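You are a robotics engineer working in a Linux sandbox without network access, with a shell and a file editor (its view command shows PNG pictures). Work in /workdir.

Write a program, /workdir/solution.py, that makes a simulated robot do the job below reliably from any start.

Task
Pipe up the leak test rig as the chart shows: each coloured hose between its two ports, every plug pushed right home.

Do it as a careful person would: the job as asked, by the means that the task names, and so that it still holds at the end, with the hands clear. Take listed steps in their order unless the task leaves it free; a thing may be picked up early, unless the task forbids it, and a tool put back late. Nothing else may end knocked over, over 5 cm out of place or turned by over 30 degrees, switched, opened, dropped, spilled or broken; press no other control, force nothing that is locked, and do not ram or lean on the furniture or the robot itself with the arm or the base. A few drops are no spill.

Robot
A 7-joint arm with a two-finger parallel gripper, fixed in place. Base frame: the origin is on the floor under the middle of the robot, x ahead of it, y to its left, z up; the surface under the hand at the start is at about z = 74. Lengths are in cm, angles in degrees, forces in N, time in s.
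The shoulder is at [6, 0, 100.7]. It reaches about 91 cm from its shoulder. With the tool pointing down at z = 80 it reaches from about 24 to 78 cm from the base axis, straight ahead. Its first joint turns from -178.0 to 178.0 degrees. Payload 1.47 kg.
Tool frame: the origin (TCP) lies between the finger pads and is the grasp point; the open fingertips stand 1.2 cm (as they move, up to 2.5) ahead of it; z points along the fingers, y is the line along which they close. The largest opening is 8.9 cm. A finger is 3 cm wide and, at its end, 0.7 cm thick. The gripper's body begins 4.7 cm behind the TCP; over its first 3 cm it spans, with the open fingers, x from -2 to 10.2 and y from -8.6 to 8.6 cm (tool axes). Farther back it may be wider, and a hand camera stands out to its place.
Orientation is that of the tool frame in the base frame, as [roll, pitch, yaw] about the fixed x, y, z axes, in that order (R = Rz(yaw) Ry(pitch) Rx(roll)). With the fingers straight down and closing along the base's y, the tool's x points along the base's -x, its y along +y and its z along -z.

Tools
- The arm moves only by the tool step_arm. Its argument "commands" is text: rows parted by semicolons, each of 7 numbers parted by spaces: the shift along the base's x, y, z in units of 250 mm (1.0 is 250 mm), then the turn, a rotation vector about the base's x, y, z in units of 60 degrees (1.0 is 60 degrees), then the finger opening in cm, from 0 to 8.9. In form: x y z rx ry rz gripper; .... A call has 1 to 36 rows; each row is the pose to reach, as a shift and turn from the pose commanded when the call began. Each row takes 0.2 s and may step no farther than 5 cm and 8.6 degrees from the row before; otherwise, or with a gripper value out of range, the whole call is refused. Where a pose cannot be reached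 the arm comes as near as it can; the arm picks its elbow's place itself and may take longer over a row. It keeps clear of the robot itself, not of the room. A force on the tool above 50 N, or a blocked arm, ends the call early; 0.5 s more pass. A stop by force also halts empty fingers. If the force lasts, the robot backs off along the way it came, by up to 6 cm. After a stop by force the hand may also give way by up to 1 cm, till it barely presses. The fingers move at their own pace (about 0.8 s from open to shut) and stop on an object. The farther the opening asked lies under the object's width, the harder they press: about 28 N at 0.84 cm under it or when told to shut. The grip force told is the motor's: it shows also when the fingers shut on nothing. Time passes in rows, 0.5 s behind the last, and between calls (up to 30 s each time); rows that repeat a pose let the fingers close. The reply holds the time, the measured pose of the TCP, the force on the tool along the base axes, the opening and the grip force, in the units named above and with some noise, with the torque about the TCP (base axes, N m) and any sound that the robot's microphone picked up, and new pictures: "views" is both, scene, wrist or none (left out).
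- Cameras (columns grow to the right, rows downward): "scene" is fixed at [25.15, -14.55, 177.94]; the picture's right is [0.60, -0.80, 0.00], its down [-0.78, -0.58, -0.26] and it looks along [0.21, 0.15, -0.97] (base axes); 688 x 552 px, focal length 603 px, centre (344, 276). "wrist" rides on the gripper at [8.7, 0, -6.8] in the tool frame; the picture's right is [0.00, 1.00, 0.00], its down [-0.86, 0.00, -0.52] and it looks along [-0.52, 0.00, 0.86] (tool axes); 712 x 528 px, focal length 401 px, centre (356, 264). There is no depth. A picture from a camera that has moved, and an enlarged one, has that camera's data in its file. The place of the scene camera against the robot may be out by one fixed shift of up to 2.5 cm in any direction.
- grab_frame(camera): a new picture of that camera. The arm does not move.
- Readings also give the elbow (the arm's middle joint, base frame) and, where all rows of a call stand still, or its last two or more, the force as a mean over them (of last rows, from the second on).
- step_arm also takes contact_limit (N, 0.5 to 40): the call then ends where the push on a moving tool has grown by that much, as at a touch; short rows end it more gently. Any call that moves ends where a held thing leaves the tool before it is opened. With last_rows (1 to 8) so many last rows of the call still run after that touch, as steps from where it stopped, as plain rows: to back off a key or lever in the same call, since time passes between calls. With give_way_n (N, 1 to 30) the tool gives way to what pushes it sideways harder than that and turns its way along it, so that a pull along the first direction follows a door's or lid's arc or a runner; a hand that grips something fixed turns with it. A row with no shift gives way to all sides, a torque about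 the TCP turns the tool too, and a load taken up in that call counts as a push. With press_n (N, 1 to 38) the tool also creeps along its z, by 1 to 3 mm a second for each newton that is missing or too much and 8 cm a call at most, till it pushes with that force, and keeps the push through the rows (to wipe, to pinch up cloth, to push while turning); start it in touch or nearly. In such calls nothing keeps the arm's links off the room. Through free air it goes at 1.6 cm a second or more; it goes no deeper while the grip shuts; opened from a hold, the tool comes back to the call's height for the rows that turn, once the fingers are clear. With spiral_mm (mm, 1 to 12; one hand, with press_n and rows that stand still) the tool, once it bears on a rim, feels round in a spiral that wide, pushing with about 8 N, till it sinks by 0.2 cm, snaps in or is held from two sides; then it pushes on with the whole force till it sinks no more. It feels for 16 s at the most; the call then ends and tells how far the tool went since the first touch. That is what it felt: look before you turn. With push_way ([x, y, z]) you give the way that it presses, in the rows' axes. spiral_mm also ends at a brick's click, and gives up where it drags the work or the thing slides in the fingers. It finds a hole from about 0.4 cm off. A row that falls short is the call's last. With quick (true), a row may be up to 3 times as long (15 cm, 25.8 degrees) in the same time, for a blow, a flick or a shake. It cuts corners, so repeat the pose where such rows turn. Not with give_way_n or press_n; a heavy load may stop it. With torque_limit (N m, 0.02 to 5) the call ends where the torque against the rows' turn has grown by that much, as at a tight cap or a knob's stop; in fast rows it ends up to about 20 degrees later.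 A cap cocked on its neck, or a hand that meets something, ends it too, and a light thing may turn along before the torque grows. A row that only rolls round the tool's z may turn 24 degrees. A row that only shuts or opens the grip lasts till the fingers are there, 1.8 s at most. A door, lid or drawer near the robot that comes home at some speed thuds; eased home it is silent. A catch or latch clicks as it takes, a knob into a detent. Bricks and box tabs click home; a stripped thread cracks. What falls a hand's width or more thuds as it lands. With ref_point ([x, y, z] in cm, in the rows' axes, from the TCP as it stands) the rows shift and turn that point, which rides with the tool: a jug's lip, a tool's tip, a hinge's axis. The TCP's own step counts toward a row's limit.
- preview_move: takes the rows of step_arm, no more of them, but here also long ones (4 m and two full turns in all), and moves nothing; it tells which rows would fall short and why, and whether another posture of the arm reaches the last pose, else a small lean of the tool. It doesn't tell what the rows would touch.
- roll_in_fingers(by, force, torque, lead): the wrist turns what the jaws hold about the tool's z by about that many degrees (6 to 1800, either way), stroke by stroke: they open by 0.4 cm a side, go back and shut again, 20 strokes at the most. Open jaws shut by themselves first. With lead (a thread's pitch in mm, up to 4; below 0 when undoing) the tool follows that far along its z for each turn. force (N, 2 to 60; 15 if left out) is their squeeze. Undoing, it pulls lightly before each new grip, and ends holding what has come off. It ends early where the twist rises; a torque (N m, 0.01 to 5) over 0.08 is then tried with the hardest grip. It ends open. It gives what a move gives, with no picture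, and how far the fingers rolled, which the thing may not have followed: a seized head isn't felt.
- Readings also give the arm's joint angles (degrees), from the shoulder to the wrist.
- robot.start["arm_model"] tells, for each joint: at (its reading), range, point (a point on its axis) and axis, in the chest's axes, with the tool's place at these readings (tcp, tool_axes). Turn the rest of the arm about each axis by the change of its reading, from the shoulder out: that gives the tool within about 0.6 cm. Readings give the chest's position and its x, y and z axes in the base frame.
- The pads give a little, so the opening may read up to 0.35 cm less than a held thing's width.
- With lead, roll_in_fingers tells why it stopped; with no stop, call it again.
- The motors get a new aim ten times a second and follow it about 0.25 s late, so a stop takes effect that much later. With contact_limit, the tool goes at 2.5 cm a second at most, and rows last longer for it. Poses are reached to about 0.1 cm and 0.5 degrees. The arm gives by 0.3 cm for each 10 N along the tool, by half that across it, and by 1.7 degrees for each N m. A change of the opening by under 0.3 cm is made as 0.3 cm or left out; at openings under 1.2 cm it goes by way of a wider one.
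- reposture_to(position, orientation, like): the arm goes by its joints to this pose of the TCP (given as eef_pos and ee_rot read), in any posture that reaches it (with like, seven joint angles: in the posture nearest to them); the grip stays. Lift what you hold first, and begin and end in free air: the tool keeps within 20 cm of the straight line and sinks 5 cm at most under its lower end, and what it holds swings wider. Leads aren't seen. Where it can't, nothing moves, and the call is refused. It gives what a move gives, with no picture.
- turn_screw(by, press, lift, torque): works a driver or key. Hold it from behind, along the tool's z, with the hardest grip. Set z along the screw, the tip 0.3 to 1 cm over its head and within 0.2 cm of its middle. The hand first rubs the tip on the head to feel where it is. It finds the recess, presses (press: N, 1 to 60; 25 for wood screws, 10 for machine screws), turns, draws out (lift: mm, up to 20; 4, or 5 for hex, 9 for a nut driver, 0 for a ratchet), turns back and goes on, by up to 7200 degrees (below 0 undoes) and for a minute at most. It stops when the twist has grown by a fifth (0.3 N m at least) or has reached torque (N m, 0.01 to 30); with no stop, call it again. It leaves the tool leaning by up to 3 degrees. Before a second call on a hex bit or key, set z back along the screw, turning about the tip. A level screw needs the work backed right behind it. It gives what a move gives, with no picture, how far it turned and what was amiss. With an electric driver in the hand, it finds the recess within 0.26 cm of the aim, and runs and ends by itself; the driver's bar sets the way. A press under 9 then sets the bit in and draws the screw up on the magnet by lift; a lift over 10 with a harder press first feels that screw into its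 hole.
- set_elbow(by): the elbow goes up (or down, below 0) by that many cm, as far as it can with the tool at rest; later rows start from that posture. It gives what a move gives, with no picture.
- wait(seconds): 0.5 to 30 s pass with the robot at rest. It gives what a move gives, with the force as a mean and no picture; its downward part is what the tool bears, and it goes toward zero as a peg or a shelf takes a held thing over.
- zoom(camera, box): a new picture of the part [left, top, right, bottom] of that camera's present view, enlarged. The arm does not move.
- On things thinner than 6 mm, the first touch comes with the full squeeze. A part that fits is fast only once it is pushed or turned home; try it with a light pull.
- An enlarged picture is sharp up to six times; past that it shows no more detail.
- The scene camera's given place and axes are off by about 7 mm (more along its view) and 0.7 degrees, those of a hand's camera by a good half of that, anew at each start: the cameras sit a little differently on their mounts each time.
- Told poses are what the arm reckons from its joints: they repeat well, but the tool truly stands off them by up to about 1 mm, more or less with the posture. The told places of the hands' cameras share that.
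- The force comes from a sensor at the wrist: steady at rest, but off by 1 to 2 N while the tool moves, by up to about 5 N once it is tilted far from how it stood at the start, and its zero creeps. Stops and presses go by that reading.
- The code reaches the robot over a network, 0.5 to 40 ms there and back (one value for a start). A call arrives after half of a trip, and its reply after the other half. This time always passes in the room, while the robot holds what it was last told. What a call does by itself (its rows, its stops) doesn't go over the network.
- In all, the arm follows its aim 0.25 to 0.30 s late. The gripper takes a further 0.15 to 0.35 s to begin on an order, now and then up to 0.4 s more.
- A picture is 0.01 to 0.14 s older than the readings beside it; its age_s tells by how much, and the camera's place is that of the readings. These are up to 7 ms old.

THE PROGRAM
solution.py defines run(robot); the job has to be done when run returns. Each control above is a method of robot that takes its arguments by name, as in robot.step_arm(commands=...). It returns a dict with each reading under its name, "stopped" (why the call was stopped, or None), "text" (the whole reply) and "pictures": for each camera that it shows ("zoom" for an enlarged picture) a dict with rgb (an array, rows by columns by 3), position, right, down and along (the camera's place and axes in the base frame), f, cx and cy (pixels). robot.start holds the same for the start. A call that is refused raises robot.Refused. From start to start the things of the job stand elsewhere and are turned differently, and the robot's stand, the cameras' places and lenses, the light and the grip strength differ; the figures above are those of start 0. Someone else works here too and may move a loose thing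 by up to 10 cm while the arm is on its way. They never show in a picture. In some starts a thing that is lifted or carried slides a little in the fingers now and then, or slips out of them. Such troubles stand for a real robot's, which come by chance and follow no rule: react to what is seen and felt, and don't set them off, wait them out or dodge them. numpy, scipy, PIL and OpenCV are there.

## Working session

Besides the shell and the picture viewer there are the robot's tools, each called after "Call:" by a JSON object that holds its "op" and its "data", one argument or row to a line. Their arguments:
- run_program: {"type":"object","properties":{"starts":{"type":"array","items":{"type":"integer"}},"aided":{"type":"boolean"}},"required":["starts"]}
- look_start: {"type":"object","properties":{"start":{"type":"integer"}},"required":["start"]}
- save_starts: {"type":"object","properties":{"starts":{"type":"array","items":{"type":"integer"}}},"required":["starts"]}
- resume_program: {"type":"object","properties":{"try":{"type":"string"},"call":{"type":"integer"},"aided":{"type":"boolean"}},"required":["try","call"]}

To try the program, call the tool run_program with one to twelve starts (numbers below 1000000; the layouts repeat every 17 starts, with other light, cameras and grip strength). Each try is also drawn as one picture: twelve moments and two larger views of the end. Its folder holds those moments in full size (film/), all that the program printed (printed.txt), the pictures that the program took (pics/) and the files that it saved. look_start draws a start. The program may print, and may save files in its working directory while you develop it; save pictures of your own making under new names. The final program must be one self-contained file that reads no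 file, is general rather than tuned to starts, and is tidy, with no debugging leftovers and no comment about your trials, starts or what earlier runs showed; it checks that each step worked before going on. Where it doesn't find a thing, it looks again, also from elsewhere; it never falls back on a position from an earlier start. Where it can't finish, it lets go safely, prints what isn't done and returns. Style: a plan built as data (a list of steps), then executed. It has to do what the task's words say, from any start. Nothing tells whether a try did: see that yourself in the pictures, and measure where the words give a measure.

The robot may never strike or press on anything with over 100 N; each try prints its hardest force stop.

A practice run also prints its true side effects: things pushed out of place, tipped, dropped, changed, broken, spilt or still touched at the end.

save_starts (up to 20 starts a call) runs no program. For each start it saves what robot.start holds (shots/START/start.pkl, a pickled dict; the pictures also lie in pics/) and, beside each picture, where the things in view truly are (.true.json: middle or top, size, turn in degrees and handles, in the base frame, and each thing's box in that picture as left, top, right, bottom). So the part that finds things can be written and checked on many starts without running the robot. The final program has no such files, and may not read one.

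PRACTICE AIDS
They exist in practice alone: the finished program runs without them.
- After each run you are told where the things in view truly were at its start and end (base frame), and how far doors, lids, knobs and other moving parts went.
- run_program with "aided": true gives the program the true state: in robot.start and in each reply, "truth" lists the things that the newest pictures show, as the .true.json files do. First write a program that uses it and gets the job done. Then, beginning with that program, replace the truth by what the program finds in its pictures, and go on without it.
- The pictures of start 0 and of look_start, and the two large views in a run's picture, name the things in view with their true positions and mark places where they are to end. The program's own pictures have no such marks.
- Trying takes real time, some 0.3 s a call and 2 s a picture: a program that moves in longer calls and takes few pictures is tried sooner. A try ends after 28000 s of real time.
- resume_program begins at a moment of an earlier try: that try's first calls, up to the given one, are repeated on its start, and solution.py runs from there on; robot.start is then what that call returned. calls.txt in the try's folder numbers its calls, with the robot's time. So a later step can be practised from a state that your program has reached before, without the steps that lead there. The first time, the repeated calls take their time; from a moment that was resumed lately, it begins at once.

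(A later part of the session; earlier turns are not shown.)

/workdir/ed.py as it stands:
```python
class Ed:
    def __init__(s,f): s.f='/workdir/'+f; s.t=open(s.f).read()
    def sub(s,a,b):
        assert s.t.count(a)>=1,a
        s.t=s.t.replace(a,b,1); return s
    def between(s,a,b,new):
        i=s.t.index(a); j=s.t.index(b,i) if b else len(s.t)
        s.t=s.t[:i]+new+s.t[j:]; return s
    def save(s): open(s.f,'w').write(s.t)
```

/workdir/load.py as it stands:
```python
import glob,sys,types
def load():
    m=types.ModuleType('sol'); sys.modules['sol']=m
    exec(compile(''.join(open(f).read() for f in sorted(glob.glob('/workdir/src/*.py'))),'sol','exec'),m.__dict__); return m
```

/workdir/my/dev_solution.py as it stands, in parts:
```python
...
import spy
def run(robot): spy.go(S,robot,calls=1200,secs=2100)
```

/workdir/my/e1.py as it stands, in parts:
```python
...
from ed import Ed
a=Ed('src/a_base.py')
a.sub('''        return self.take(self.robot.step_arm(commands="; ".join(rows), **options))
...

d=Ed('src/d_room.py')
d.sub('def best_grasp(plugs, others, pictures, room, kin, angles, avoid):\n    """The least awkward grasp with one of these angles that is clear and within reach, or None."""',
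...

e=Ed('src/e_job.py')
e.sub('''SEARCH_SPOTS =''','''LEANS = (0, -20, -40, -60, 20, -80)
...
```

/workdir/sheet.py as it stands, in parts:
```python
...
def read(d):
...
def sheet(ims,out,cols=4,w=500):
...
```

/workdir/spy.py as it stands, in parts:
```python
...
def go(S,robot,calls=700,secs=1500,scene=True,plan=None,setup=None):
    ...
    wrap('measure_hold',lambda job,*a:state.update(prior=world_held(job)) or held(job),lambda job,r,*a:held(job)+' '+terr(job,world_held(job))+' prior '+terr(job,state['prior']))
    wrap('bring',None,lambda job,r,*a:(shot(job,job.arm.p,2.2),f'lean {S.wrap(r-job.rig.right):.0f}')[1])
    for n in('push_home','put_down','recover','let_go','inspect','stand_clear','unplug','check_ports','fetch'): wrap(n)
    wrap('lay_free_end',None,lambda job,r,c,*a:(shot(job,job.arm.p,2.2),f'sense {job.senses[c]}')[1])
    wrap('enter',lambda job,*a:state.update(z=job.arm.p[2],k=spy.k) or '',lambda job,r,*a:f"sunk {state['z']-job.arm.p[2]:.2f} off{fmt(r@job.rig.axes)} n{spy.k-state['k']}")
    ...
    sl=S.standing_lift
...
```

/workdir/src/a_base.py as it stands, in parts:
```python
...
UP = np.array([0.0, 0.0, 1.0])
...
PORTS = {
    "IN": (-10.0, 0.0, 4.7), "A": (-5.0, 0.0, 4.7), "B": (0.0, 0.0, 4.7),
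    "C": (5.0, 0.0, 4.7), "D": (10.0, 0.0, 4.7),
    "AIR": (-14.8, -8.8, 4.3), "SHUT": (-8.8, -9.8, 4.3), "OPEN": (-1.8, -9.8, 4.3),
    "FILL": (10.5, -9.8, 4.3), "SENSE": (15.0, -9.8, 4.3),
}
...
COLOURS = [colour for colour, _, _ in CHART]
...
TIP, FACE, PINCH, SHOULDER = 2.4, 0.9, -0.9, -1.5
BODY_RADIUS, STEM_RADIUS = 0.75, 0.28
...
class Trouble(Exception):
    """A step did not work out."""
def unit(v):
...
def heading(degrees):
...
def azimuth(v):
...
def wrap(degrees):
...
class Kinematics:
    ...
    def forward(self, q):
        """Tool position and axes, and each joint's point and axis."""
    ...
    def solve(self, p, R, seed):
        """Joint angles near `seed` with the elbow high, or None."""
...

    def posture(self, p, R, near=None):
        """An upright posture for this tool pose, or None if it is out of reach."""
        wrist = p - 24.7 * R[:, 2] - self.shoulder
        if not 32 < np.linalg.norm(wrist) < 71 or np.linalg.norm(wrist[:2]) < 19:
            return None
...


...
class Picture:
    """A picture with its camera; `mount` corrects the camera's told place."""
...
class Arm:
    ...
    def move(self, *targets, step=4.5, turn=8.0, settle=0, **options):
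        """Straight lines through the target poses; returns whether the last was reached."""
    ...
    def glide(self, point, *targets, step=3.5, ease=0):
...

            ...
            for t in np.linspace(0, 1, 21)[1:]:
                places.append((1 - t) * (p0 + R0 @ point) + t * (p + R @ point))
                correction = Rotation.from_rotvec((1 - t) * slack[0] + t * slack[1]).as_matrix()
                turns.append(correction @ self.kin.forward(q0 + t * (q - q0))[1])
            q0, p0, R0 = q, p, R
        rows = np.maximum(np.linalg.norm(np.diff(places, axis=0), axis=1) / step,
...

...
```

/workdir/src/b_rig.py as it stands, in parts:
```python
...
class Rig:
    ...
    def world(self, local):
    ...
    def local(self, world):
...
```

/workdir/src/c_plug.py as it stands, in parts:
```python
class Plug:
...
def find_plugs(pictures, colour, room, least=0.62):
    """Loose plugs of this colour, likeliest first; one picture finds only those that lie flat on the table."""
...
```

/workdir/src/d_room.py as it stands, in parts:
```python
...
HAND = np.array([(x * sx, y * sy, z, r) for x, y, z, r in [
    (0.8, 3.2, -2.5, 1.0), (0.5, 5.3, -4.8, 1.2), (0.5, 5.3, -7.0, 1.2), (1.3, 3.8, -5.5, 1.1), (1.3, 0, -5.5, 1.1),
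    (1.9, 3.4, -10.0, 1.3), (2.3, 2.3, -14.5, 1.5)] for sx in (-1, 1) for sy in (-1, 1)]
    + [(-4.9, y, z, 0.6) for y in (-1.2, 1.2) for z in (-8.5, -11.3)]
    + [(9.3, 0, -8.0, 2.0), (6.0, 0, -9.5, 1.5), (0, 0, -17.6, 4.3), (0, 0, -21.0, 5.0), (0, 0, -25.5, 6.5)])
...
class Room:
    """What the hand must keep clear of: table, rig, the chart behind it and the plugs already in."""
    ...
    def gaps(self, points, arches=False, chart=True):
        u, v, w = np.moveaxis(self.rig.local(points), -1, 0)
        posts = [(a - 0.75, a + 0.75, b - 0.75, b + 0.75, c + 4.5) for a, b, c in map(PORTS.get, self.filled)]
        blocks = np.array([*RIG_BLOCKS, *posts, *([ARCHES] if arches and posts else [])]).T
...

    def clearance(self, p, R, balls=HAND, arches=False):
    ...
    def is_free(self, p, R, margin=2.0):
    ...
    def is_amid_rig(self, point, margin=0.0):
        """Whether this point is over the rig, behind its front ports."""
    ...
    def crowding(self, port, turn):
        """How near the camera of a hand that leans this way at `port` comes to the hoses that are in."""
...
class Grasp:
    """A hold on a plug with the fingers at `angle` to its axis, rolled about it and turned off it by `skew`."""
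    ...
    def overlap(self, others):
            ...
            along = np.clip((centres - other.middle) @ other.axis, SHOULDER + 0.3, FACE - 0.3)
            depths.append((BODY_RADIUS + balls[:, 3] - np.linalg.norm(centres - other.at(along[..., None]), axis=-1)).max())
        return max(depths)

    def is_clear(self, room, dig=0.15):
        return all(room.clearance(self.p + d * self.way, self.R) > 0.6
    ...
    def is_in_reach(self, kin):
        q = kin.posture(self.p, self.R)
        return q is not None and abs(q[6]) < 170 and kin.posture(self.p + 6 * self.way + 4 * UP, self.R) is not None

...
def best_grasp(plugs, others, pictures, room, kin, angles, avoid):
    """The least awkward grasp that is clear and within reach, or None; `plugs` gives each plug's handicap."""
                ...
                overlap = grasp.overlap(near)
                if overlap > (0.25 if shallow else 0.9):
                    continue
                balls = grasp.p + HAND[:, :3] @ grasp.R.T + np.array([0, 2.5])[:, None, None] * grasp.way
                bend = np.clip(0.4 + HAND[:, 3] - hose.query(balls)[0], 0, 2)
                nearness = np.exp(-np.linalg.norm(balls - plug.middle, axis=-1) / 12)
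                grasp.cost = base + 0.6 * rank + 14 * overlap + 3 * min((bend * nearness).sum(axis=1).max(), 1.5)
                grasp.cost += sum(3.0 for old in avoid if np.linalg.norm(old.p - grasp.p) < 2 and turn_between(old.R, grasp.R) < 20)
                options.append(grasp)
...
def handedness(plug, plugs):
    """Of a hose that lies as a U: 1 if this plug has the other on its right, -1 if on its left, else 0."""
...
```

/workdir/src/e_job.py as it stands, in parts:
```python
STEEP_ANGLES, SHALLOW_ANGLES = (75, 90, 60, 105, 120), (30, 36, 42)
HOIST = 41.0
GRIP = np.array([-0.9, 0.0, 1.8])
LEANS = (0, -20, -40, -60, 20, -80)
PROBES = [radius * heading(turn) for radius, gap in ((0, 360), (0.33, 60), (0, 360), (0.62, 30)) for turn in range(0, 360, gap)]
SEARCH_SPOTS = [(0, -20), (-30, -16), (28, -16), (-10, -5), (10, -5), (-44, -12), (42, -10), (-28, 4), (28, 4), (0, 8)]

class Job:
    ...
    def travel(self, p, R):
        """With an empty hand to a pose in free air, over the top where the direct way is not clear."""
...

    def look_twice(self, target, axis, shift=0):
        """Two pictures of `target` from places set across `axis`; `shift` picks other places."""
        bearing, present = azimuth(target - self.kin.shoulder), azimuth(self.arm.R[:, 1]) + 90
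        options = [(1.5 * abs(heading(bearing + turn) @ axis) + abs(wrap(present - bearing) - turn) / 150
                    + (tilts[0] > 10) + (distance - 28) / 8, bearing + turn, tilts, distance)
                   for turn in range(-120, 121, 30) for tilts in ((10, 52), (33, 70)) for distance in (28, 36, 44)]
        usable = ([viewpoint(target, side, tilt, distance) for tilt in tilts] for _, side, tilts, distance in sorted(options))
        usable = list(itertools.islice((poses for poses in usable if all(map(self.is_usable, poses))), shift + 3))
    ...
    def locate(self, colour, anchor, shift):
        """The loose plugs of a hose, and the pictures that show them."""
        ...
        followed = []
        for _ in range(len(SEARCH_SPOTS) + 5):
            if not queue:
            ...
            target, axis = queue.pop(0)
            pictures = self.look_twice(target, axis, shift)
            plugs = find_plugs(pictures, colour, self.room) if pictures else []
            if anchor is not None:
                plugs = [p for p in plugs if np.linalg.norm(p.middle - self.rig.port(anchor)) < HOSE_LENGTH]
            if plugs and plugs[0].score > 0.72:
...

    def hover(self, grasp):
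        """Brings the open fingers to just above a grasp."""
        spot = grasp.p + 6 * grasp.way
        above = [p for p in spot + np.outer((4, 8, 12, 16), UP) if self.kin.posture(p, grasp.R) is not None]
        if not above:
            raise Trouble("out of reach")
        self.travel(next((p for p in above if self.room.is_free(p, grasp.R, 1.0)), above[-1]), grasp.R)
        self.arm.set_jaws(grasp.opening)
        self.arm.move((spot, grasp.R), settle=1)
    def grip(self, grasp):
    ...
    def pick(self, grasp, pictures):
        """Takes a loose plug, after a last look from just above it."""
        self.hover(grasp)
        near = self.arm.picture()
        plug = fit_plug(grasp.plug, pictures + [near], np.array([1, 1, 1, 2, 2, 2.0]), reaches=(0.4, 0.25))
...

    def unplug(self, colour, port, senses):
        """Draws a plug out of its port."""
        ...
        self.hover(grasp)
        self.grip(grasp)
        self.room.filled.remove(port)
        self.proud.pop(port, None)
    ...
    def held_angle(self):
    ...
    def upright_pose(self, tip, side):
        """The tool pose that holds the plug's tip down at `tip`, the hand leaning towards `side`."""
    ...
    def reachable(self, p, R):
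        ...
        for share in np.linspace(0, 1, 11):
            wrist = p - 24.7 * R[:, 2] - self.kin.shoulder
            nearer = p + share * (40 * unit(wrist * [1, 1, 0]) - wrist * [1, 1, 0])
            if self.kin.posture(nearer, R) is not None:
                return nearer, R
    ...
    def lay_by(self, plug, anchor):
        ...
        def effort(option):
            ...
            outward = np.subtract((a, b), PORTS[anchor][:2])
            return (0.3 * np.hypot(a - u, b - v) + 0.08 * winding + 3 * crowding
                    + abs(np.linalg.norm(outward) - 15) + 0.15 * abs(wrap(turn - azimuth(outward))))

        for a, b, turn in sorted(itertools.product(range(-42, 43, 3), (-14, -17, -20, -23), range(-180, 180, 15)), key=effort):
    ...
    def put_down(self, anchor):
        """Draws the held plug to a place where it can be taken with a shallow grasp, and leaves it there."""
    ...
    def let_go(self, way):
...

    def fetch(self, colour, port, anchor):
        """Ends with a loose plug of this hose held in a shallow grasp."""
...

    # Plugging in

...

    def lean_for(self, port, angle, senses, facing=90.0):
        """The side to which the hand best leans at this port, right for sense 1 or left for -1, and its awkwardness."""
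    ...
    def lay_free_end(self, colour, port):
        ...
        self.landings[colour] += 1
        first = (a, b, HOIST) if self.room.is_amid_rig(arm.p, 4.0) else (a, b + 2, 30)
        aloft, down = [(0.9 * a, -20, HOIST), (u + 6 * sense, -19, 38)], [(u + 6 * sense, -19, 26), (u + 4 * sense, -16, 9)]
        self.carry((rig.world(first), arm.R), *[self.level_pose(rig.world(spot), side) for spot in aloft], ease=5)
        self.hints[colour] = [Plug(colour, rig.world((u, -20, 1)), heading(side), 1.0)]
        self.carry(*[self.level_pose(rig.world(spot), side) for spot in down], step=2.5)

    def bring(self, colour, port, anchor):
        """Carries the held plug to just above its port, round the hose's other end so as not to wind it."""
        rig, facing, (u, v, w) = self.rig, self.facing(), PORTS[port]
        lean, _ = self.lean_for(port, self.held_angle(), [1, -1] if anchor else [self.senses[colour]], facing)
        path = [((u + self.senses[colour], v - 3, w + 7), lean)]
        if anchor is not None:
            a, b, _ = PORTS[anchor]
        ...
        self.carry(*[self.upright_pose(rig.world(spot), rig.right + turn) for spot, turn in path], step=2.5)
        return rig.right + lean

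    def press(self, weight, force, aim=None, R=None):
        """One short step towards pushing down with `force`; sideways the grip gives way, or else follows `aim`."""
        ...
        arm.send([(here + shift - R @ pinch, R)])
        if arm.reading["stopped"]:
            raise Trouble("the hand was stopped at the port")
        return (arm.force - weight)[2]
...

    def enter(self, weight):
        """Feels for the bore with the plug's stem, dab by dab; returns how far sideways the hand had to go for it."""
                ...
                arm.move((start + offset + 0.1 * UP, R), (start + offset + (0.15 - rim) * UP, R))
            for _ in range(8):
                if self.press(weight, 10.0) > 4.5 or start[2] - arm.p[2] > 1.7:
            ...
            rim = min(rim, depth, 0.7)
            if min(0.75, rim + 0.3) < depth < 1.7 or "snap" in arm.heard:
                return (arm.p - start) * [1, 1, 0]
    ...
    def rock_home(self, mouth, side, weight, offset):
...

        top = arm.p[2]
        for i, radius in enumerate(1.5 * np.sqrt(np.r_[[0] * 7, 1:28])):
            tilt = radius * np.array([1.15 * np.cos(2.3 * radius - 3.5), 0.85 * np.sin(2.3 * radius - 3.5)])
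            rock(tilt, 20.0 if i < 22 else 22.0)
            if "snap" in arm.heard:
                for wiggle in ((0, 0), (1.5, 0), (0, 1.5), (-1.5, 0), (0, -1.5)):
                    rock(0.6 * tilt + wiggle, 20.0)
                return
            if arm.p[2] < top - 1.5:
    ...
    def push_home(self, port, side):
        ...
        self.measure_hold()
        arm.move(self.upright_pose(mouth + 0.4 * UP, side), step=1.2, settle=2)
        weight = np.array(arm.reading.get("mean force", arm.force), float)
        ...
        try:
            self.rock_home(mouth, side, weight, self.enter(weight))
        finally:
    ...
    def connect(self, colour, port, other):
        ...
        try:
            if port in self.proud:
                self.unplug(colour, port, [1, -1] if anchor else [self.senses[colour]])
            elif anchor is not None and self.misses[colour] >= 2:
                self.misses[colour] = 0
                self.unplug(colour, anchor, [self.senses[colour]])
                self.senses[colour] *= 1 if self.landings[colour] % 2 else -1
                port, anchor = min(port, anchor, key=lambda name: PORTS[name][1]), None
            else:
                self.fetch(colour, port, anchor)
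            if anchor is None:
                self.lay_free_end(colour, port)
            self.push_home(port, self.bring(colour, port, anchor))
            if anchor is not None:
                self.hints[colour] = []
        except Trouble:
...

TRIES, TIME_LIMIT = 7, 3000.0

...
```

```bash
cd /workdir; cat > my/e2.py <<'EOF'
import sys; sys.path.insert(0,'/workdir')
from ed import Ed
a=Ed('src/a_base.py')
a.sub('''    def posture(self, p, R, near=None):
        """An upright posture for this tool pose, or None if it is out of reach."""
        wrist = p - 24.7 * R[:, 2] - self.shoulder
''','''    def wrist(self, p, R):
        """About where the wrist is for this tool pose, from the shoulder."""
        return p - 24.7 * R[:, 2] - self.shoulder

    def posture(self, p, R, near=None):
        """An upright posture for this tool pose, or None if it is out of reach."""
        wrist = self.wrist(p, R)
''')
a.sub('''                places.append((1 - t) * (p0 + R0 @ point) + t * (p + R @ point))
                correction = Rotation.from_rotvec((1 - t) * slack[0] + t * slack[1]).as_matrix()
                turns.append(correction @ self.kin.forward(q0 + t * (q - q0))[1])
''','''                by_joints = self.kin.forward(q0 + t * (q - q0))[:2]
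                S = Rotation.from_rotvec((1 - t) * slack[0] + t * slack[1]).as_matrix() @ by_joints[1]
                place = (1 - t) * (p0 + R0 @ point) + t * (p + R @ point)
                wrist = self.kin.wrist(place - S @ point, S)
                overreach = max(np.linalg.norm(wrist) - max(np.linalg.norm(self.kin.wrist(*by_joints)) + 0.2, 64), 0)
                places.append(place - 1.2 * overreach * unit(wrist * [1, 1, 0]))
                turns.append(S)
''')
a.save()

d=Ed('src/d_room.py')
d.sub('c + 4.5) for a, b, c','c + 3.5) for a, b, c')
d.sub('depths.append((BODY_RADIUS + balls[:, 3]','depths.append((BODY_RADIUS + 0.15 + balls[:, 3]')
d.sub('if overlap > (0.25 if shallow else 0.9):','if overlap > (0.35 if shallow else 1.05):')
d.sub('''                balls = grasp.p + HAND[:, :3] @ grasp.R.T + np.array([0, 2.5])[:, None, None] * grasp.way
                bend = np.clip(0.4 + HAND[:, 3] - hose.query(balls)[0], 0, 2)
                nearness = np.exp(-np.linalg.norm(balls - plug.middle, axis=-1) / 12)
                grasp.cost = base + 0.6 * rank + 14 * overlap + 3 * min((bend * nearness).sum(axis=1).max(), 1.5)
''','''                grasp.cost = base + 0.6 * rank + 14 * overlap + 3 * grasp.brushing(hose)
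''')
d.sub('''    def is_clear(self, room''','''    def brushing(self, hose):
        """How much the hand would push the plug's own hose aside on its way in."""
        balls = np.vstack([HAND, [(0, y, z, 1.2) for y in (-2, 2) for z in (-1, 1)]])
        centres = self.p + balls[:, :3] @ self.R.T + np.array([0, 2.5, 6, 10])[:, None, None] * self.way
        bend = np.clip(0.4 + balls[:, 3] - hose.query(centres, distance_upper_bound=7)[0], 0, 2)
        nearness = np.exp(-np.linalg.norm(centres - self.plug.middle, axis=-1) / 14)
        return np.log1p((bend * nearness).sum(axis=1).max())

    def is_clear(self, room''')
d.sub('kin.posture(self.p + 6 * self.way + 4 * UP, self.R)','kin.posture(self.p + 10 * self.way, self.R)')
d.save()

e=Ed('src/e_job.py')
e.sub('''PROBES = [radius * heading(turn) for radius, gap in ((0, 360), (0.33, 60), (0, 360), (0.62, 30)) for turn in range(0, 360, gap)]
''','''# Where to dab for a bore: how far from its middle, and which way from the side the hand leans to.
DABS = [(0.08, 180), *((0.34, turn) for turn in (180, -125, 125, -65, 65, 0)), (0.08, 180),
        *((0.6, 180 + sign * turn) for turn in range(15, 180, 30) for sign in (1, -1))]
''')
e.sub('''    def look_twice(self, target, axis, shift=0):
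        """Two pictures of `target` from places set across `axis`; `shift` picks other places."""''','''    def look_twice(self, target, axis, shift, aslant):
        """Two pictures of `target` from places set across `axis`; `shift` picks other places."""''')
e.sub('''                    + (tilts[0] > 10) + (distance - 28) / 8, bearing + turn, tilts, distance)
                   for turn in range(-120, 121, 30) for tilts in ((10, 52), (33, 70)) for distance in (28, 36, 44)]
''','''                    + rank + (distance - 28) / 8, bearing + turn, tilts, distance)
                   for rank, tilts in enumerate([(-8, 66)] * aslant + [(10, 52), (33, 70)])
                   for turn in range(-120, 121, 30) for distance in (28, 36, 44)]
''')
e.sub('self.look_twice(target, axis, shift)','self.look_twice(target, axis, shift + number // 2 % 2, anchor is not None)')
e.sub('for _ in range(len(SEARCH_SPOTS) + 5):','for number in range(len(SEARCH_SPOTS) + 5):')
e.sub('''        above = [p for p in spot + np.outer((4, 8, 12, 16), UP) if self.kin.posture(p, grasp.R) is not None]
        if not above:
            raise Trouble("out of reach")
        self.travel(next((p for p in above if self.room.is_free(p, grasp.R, 1.0)), above[-1]), grasp.R)
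''','''        above = [p for p in spot + np.outer((4, 8, 12, 16), grasp.way) if self.kin.posture(p, grasp.R) is not None]
        if not above:
            raise Trouble("out of reach")
        free = [p for p in above if self.room.is_free(p, grasp.R, 1.0) and p[2] > self.rig.table + height]
        self.travel(free[0] if free else above[-1], grasp.R)
''')
e.sub('''    def hover(self, grasp):
        """Brings the open fingers to just above a grasp."""''','''    def hover(self, grasp, height):
        """Brings the open fingers to just above a grasp, coming down from at least `height`."""''')
e.sub('''        self.hover(grasp)
        near =''','''        self.hover(grasp, 19 if grasp.plug.middle[2] > self.rig.table + 1.3 else 9)
        near =''')
e.between('    def unplug(','        self.grip(grasp)\n        self.room.filled.remove','''    def unplug(self, colour, port, lean):
        """Draws a plug out of its port."""
        arm = self.arm
        plug = Plug(colour, self.rig.port(port) + (FACE + self.proud.get(port, 0.0)) * UP, -UP, 1.0)
        grasp = Grasp(plug, SHALLOW_ANGLES[0], -self.rig.right - lean)
        self.hover(grasp, 19)
''')
e.sub('''            wrist = p - 24.7 * R[:, 2] - self.kin.shoulder
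            nearer = p + share * (40 * unit(wrist * [1, 1, 0]) - wrist * [1, 1, 0])
''','''            wrist = self.kin.wrist(p, R) * [1, 1, 0]
            nearer = p + share * (40 * unit(wrist) - wrist)
''')
e.sub('''            return (0.3 * np.hypot(a - u, b - v) + 0.08 * winding + 3 * crowding
                    + abs(np.linalg.norm(outward) - 15) + 0.15 * abs(wrap(turn - azimuth(outward))))
''','''            return (0.2 * np.hypot(a - u, b - v) + 0.05 * winding + 3 * crowding
                    + 0.7 * abs(np.linalg.norm(outward) - 17) + 0.3 * abs(wrap(turn - azimuth(outward))))
''')
e.between('    def fetch(','    # Plugging in','''    def choose_grasp(self, plugs, pictures, port, anchor):
        """A shallow grasp, fit for plugging in, or where that is too awkward a steep one to move the plug with."""
        colour = plugs[0].colour
        others = plugs + [p for c in COLOURS if c != colour and self.hints[c] for p in find_plugs(pictures, c, self.room)]
        handicaps = {p: 0.0 if anchor else min(min(self.leans(port, 38, self.sense_of(p, plugs)).values()), 9.0) for p in plugs}
        shallow = best_grasp(handicaps, others, pictures, self.room, self.kin, SHALLOW_ANGLES, self.failed)
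        detour = 8.0 if anchor else 4.5
        if shallow is not None and shallow.cost < detour + min(handicaps.values()):
            return shallow
        steep = best_grasp(handicaps, others, pictures, self.room, self.kin, STEEP_ANGLES, self.failed)
        if steep is None or anchor and self.room.is_amid_rig(steep.plug.middle):
            return shallow
        return steep if shallow is None or steep.cost + detour < shallow.cost else shallow

    def sense_of(self, plug, plugs):
        return handedness(plug, plugs) or self.senses[plug.colour]

    def fetch(self, colour, port, anchor):
        """Ends with a loose plug of this hose held in a shallow grasp."""
        misses = self.misses[colour]
        self.misses[colour] += 1
        for _ in range(3):
            plugs, pictures = self.locate(colour, anchor, misses % 3)
            grasp = self.choose_grasp(plugs, pictures, port, anchor)
            if grasp is None:
                self.misses[colour] += MISSES - 1
                raise Trouble("the plug cannot be reached")
            self.senses[colour] = self.sense_of(grasp.plug, plugs)
            self.failed.append(grasp)
            self.pick(grasp, pictures)
            self.failed.pop()
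            if grasp.angle in SHALLOW_ANGLES:
                self.misses[colour] = 0
                return
            self.put_down(anchor)
        self.misses[colour] += MISSES - 1
        raise Trouble("the plug does not lie fit for a grasp")

''')
e.between('    def lean_for(','        first = (a, b, HOIST)','''    def leans(self, port, angle, *senses):
        """How awkward it is for the hand to lean each way at this port: to the right for sense 1, to the left for -1."""
        plug = Plug("", self.rig.port(port) + FACE * UP, -UP)
        costs = {}
        for sense, lean in itertools.product(senses, LEANS):
            turn = lean if sense > 0 else 180 - lean
            grasp = Grasp(plug, angle, -self.rig.right - turn)
            q = self.kin.posture(grasp.p, grasp.R)
            squeeze = max(0, 1.5 - self.room.clearance(grasp.p, grasp.R))
            costs[turn] = (abs(lean + 5) / 40 + 3 * squeeze + 1.5 * self.room.crowding(port, turn)
                           + 99 * (q is None or abs(q[6]) > 165))
        return costs

    def lean_for(self, port, angle, *senses):
        costs, facing = self.leans(port, angle, *senses), self.facing()
        return min(costs, key=lambda turn: costs[turn] + abs(turn - facing) / 400)

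    def take_back(self, colour, anchor, port):
        """Unplugs a hose whose free end cannot be had; returns the lean that turns it to a better lie at `port`."""
        free_end = self.rig.local(self.hints[colour][0].middle) - PORTS[anchor] if self.hints[colour] else heading(-90)
        turn = wrap(-90 - azimuth(free_end))
        if abs(turn) < 70:
            turn = (90, 180)[self.landings[colour] % 2]
        taking, setting = (self.leans(name, SHALLOW_ANGLES[0], 1, -1) for name in (anchor, port))
        before, after = min(itertools.product(taking, setting),
                            key=lambda pair: taking[pair[0]] + setting[pair[1]] + abs(wrap(pair[1] - pair[0] - turn)) / 20)
        self.misses[colour] = 0
        self.unplug(colour, anchor, before)
        return after

    def lay_free_end(self, colour, port, lean):
        """Lifts a whole hose and lowers it, level as it lay, so that it bends towards the front of the table."""
        arm, rig, sense = self.arm, self.rig, np.sign(90 - lean)
        a, b, _ = rig.local(arm.p)
        u, side = PORTS[port][0], rig.right + 90 - 90 * sense
        self.landings[colour] += 1
''')
e.sub('rig.world((u, -20, 1)), heading(side), 1.0)]','rig.world((u, -20, 1)), heading(rig.right - 90), 1.0)]')
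e.sub('def bring(self, colour, port, anchor):','def bring(self, port, anchor, lean):')
e.sub('''        lean, _ = self.lean_for(port, self.held_angle(), [1, -1] if anchor else [self.senses[colour]], facing)
        path = [((u + self.senses[colour], v - 3, w + 7), lean)]
''','''        path = [((u + heading(lean)[0], v - 3, w + 7), lean)]
''')
e.sub('''        return rig.right + lean

''','''
''')
e.sub('''        if arm.reading["stopped"]:
            raise Trouble("the hand was stopped at the port")''','''        if arm.reading["stopped"] and "snap" not in arm.heard:
            raise Trouble("the hand was stopped at the port")''')
e.between('    def enter(','            for _ in range(8):','''    def enter(self, side, weight):
        """Feels for the bore with the plug's stem, dab by dab; returns how far sideways the hand had to go for it."""
        arm, R, rim = self.arm, self.arm.R, np.inf
        offsets = [radius * heading(side + turn) for radius, turn in DABS]
        start = arm.p - offsets[0]
        for number, offset in enumerate(offsets):
            if number:
                arm.move((arm.p + (0.5 + start[2] - arm.p[2]) * UP, R))
                arm.move((start + offset + 0.2 * UP, R), (start + offset + (0.15 - rim) * UP, R))
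''')
e.sub('if min(0.75, rim + 0.3) < depth < 1.7','if min(0.75, rim + 0.35) < depth < 1.7')
e.between('        top = arm.p[2]','            if "snap" in arm.heard:','''        top = arm.p[2]
        gentle = [(radius, 0.0, 20.5) for radius in 1.5 * np.sqrt(np.r_[[0] * 7, 1:20])]
        firm = [(radius, np.pi, 23.0) for radius in 1.5 * np.sqrt(np.r_[[0] * 3, 1:28])]
        for radius, phase, force in gentle + firm:
            angle = 2.3 * radius - 3.5 + phase
            tilt = radius * np.array([1.15 * np.cos(angle), 0.85 * np.sin(angle)])
            rock(tilt, force)
''')
e.sub('''        arm.move(self.upright_pose(mouth + 0.4 * UP, side), step=1.2, settle=2)''','''        arm.move(self.upright_pose(mouth + 0.4 * UP - DABS[0][0] * heading(side), side), step=1.2, settle=2)''')
e.sub('self.enter(weight)','self.enter(side, weight)')
e.between('            if port in self.proud:','            if anchor is not None:\n                self.hints[colour] = []','''            if port in self.proud:
                lean = self.lean_for(port, SHALLOW_ANGLES[0], 1, -1)
                self.unplug(colour, port, lean)
            elif anchor is not None and self.misses[colour] >= MISSES:
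                port, taken, anchor = min(port, anchor, key=lambda name: PORTS[name][1]), anchor, None
                lean = self.take_back(colour, taken, port)
            else:
                self.fetch(colour, port, anchor)
                lean = self.lean_for(port, self.held_angle(), *((1, -1) if anchor else (self.senses[colour],)))
            if anchor is None:
                self.lay_free_end(colour, port, lean)
            self.bring(port, anchor, lean)
            self.push_home(port, self.rig.right + lean)
''')
e.sub('HOIST = 41.0\n','HOIST = 41.0\nMISSES = 3\n')
e.sub('TRIES, TIME_LIMIT = 7, 3000.0','TRIES, TIME_LIMIT = 16, 4000.0')
e.save()
s=Ed('spy.py')
s.sub("""f'lean {S.wrap(r-job.rig.right):.0f}')""","""f'lean {a[2]}')""")
s.sub("""f'sense {job.senses[c]}')[1])""","""'')[1])""")
s.save()
EOF
python my/e2.py; sed -i 's/calls=1200,secs=2100/calls=1500,secs=2500/' my/dev_solution.py; cp my/dev_solution.py solution.py
sed -i "s/\^< connect\\\\|/^< connect\\\\|^< lay_free\\\\|REFUSED\\\\|/; s/lift [a-z]* /L/" tr.sh; python -c "
from load import load; S=load(); print(S.DABS)"; python -m pyflakes --version; sed -n '/def locate/,/raise Trouble/p' src/e_job.py
```

```text
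[(0.08, 180), (0.34, 180), (0.34, -125), (0.34, 125), (0.34, -65), (0.34, 65), (0.34, 0), (0.08, 180), (0.6, 195), (0.6, 165), (0.6, 225), (0.6, 135), (0.6, 255), (0.6, 105), (0.6, 285), (0.6, 75), (0.6, 315), (0.6, 45), (0.6, 345), (0.6, 15)]
    def locate(self, colour, anchor, shift):
        """The loose plugs of a hose, and the pictures that show them."""
        hints = sorted(self.hints[colour], key=lambda p: -p.score)
        queue = [(np.mean([q.middle for q in hints if np.linalg.norm(q.middle - p.middle) < 10], axis=0), p.axis) for p in hints[:1]]
        spots = SEARCH_SPOTS if anchor is None else [(PORTS[anchor][0] + u, -16) for u in (10, -8)]
        spots = [self.rig.world((u, v, 1)) for u, v in spots]
        spots.sort(key=lambda spot: np.linalg.norm(spot - hints[0].middle) if hints else 0)
        queue += [(spot, np.zeros(3)) for spot in spots]
        followed = []
        for number in range(len(SEARCH_SPOTS) + 5):
            if not queue:
                break
            target, axis = queue.pop(0)
            pictures = self.look_twice(target, axis, shift + number // 2 % 2, anchor is not None)
            plugs = find_plugs(pictures, colour, self.room) if pictures else []
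            if anchor is not None:
                plugs = [p for p in plugs if np.linalg.norm(p.middle - self.rig.port(anchor)) < HOSE_LENGTH]
            if plugs and plugs[0].score > 0.72:
                self.hints[colour] = plugs
                return plugs, pictures
            for lead in plugs + [plug for p in pictures for plug in find_plugs([p], colour, self.room)]:
                if len(followed) < 4 and all(np.linalg.norm(lead.middle - other) > 5 for other in followed):
                    followed.append(lead.middle)
                    queue.insert(0, (lead.middle, lead.axis))
                    break
        raise Trouble(f"no loose {colour} plug was found")
python3.13: No module named pyflakes
```

```bash
cd /workdir; sed -i 's/arm.move((arm.p + (0.5 + start\[2\] - arm.p\[2\]) \* UP, R))/arm.move((np.r_[arm.p[:2], start[2] + 0.5], R))/' src/e_job.py
cat > t14.py <<'EOF'
"""offline smoke test with a kinematic stand-in robot"""
import sys,pickle,numpy as np,time,sheet
from load import load; S=load()
from scipy.spatial.transform import Rotation as Ro
run=sys.argv[1]; st=pickle.load(open(f"shots/{int(run.split('start')[1])%17}/start.pkl",'rb'))
class Fake:
    class Refused(Exception): pass
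    def __init__(s): s.start=st; s.r=dict(st); s.r['stopped']=None; s.kin=S.Kinematics(st); s.n=0
    def put(s,p,R,q=None):
        q=q if q is not None else s.kin.solve(p,R,s.r['joint angles'])
        if q is None: print('   unreachable',np.round(rig.local(p),1)); q=s.kin.posture(p,R); q=s.r['joint angles'] if q is None else q
        s.r.update({'eef_pos':p,'ee_rot':Ro.from_matrix(R).as_euler('xyz',degrees=True),'joint angles':q})
    def step_arm(s,commands,**k):
        p,R=np.array(s.r['eef_pos']),Ro.from_euler('xyz',s.r['ee_rot'],degrees=True).as_matrix()
        for row in commands.split(';'):
            x=np.array(row.split(),float); s.put(p+25*x[:3],Ro.from_rotvec(60*x[3:6],degrees=True).as_matrix()@R); s.r['opening']=max(x[6],1.48)
        return dict(s.r)
    def reposture_to(s,position,orientation,like):
        s.put(np.array(position),Ro.from_euler('xyz',orientation,degrees=True).as_matrix(),np.array(like)); return dict(s.r)
o,r,m=pickle.load(open(run+'/rig.pkl','rb')); rig=S.Rig(o,r)
job=S.Job(Fake()); job.rig,job.room=rig,S.Room(rig)
L=sheet.read(run); pairs=[i for i in range(len(L)-1) if 'locate' in L[i]['tag'] and 'locate' in L[i+1]['tag'] and 'locate' not in L[i-1]['tag']]
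pics=[S.Picture(L[i],m) for i in(pairs[0],pairs[0]+1)]
for c in S.COLOURS:
    plugs=S.find_plugs(pics,c,job.room)
    if not plugs: continue
    port=[f for k,f,b in S.CHART if k==c][0]; back=[b for k,f,b in S.CHART if k==c][0]
    t=time.time(); g=job.choose_grasp(plugs,pics,port,None); print(c,g.angle,g.roll,g.skew,g.opening,round(g.cost,1),round(time.time()-t,1))
    job.senses[c]=job.sense_of(g.plug,plugs); job.hover(g,9); job.grip(g)
    if g.angle>50: job.put_down(None); g=S.Grasp(job.hints[c][0],30); job.hover(g,9); job.grip(g)
    lean=job.lean_for(port,job.held_angle(),job.senses[c]); job.lay_free_end(c,port,lean); job.bring(port,None,lean); print(' lean',lean)
    job.room.filled={port}; job.let_go(S.UP); lean=job.take_back(c,port,port); print(' back',lean); job.lay_free_end(c,port,lean); job.bring(port,None,lean)
    job.room.filled={port}; job.put_down(port); print(' put',rig.local(job.hints[c][0].middle).round(1),S.wrap(S.azimuth(job.hints[c][0].axis)-r).round())
    g=S.Grasp(job.hints[c][0],30); job.hover(g,9); job.grip(g); lean=job.lean_for(back,32,1,-1); job.bring(back,port,lean); print(' lean',lean); job.let_go(S.UP); job.room.filled=set()
EOF
for s in 8 2; do python t14.py runs/019_start$s; done
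```

```text
blue 75 -10 0 3.0 1.4 0.4
   unreachable [-22.9 -21.6  30.2]
   unreachable [-23.  -21.8  30.5]
   unreachable [-23.  -22.1  30.7]
   unreachable [-23.  -22.3  31. ]
   unreachable [-23.  -22.5  31.2]
   unreachable [-23.  -22.7  31.5]
   unreachable [-23.  -22.8  31.7]
   unreachable [-23.  -23.   31.9]
   unreachable [-22.9 -23.1  32.1]
   unreachable [-22.9 -23.2  32.3]
   unreachable [-22.8 -23.3  32.5]
   unreachable [-22.8 -23.4  32.7]
   unreachable [-22.7 -23.5  32.9]
   unreachable [-22.7 -23.5  33.1]
   unreachable [-22.6 -23.5  33.4]
   unreachable [-22.5 -23.5  33.6]
   unreachable [-22.4 -23.5  33.8]
   unreachable [-22.3 -23.5  34. ]
   unreachable [-22.3 -23.4  34.2]
   unreachable [-22.2 -23.3  34.5]
   unreachable [-22.1 -23.3  34.8]
   unreachable [-22.  -23.2  35. ]
   unreachable [-21.9 -23.1  35.3]
   unreachable [-21.9 -22.9  35.6]
   unreachable [-21.8 -22.8  35.9]
   unreachable [-21.7 -22.7  36.2]
   unreachable [-21.7 -22.5  36.5]
   unreachable [-21.7 -22.4  36.9]
   unreachable [-21.6 -22.3  37.2]
   unreachable [-21.6 -22.1  37.6]
   unreachable [-21.7 -22.   37.9]
   unreachable [-21.7 -21.8  38.3]
   unreachable [-21.7 -21.7  38.6]
   unreachable [-21.8 -21.5  39. ]
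   unreachable [-21.9 -21.4  39.4]
   unreachable [-22.  -21.2  39.7]
   unreachable [-22.1 -21.1  40.1]
   unreachable [-22.2 -20.9  40.4]
   unreachable [-22.4 -20.8  40.8]
   unreachable [-22.6 -20.6  41.1]
   unreachable [-22.8 -20.5  41.5]
   unreachable [-23.  -20.4  41.8]
   unreachable [-23.2 -20.2  42.1]
   unreachable [-23.4 -20.1  42.4]
 lean 0
 back 180
 put [-33.  -14.    0.8] -180.0
 lean 180
yellow 75 -20 0 3.0 2.8 1.1
 lean 180
 back 180
 put [-24.  -23.    0.8] -150.0
 lean 180
green 75 -20 0 3.0 0.9 1.4
 lean 0
 back 180
 put [ -0.  -23.    0.8] -150.0
 lean 180
blue 36 0 0 3.0 4.0 0.3
 lean 0
 back 180
 put [-33.  -14.    0.8] -180.0
 lean 180
green 42 -10 0 3.0 1.8 0.6
   unreachable [-23.  -24.3  30.6]
   unreachable [-23.1 -24.1  32.1]
   unreachable [-23.2 -23.9  33.6]
   unreachable [-23.3 -23.5  35.1]
   unreachable [-23.5 -23.1  36.5]
   unreachable [-23.7 -22.5  38. ]
   unreachable [-24.  -21.9  39.4]
   unreachable [-24.4 -21.2  40.8]
   unreachable [-24.8 -20.4  42.3]
 lean 0
 back 180
 put [ -0.  -23.    0.8] -150.0
 lean 180
```

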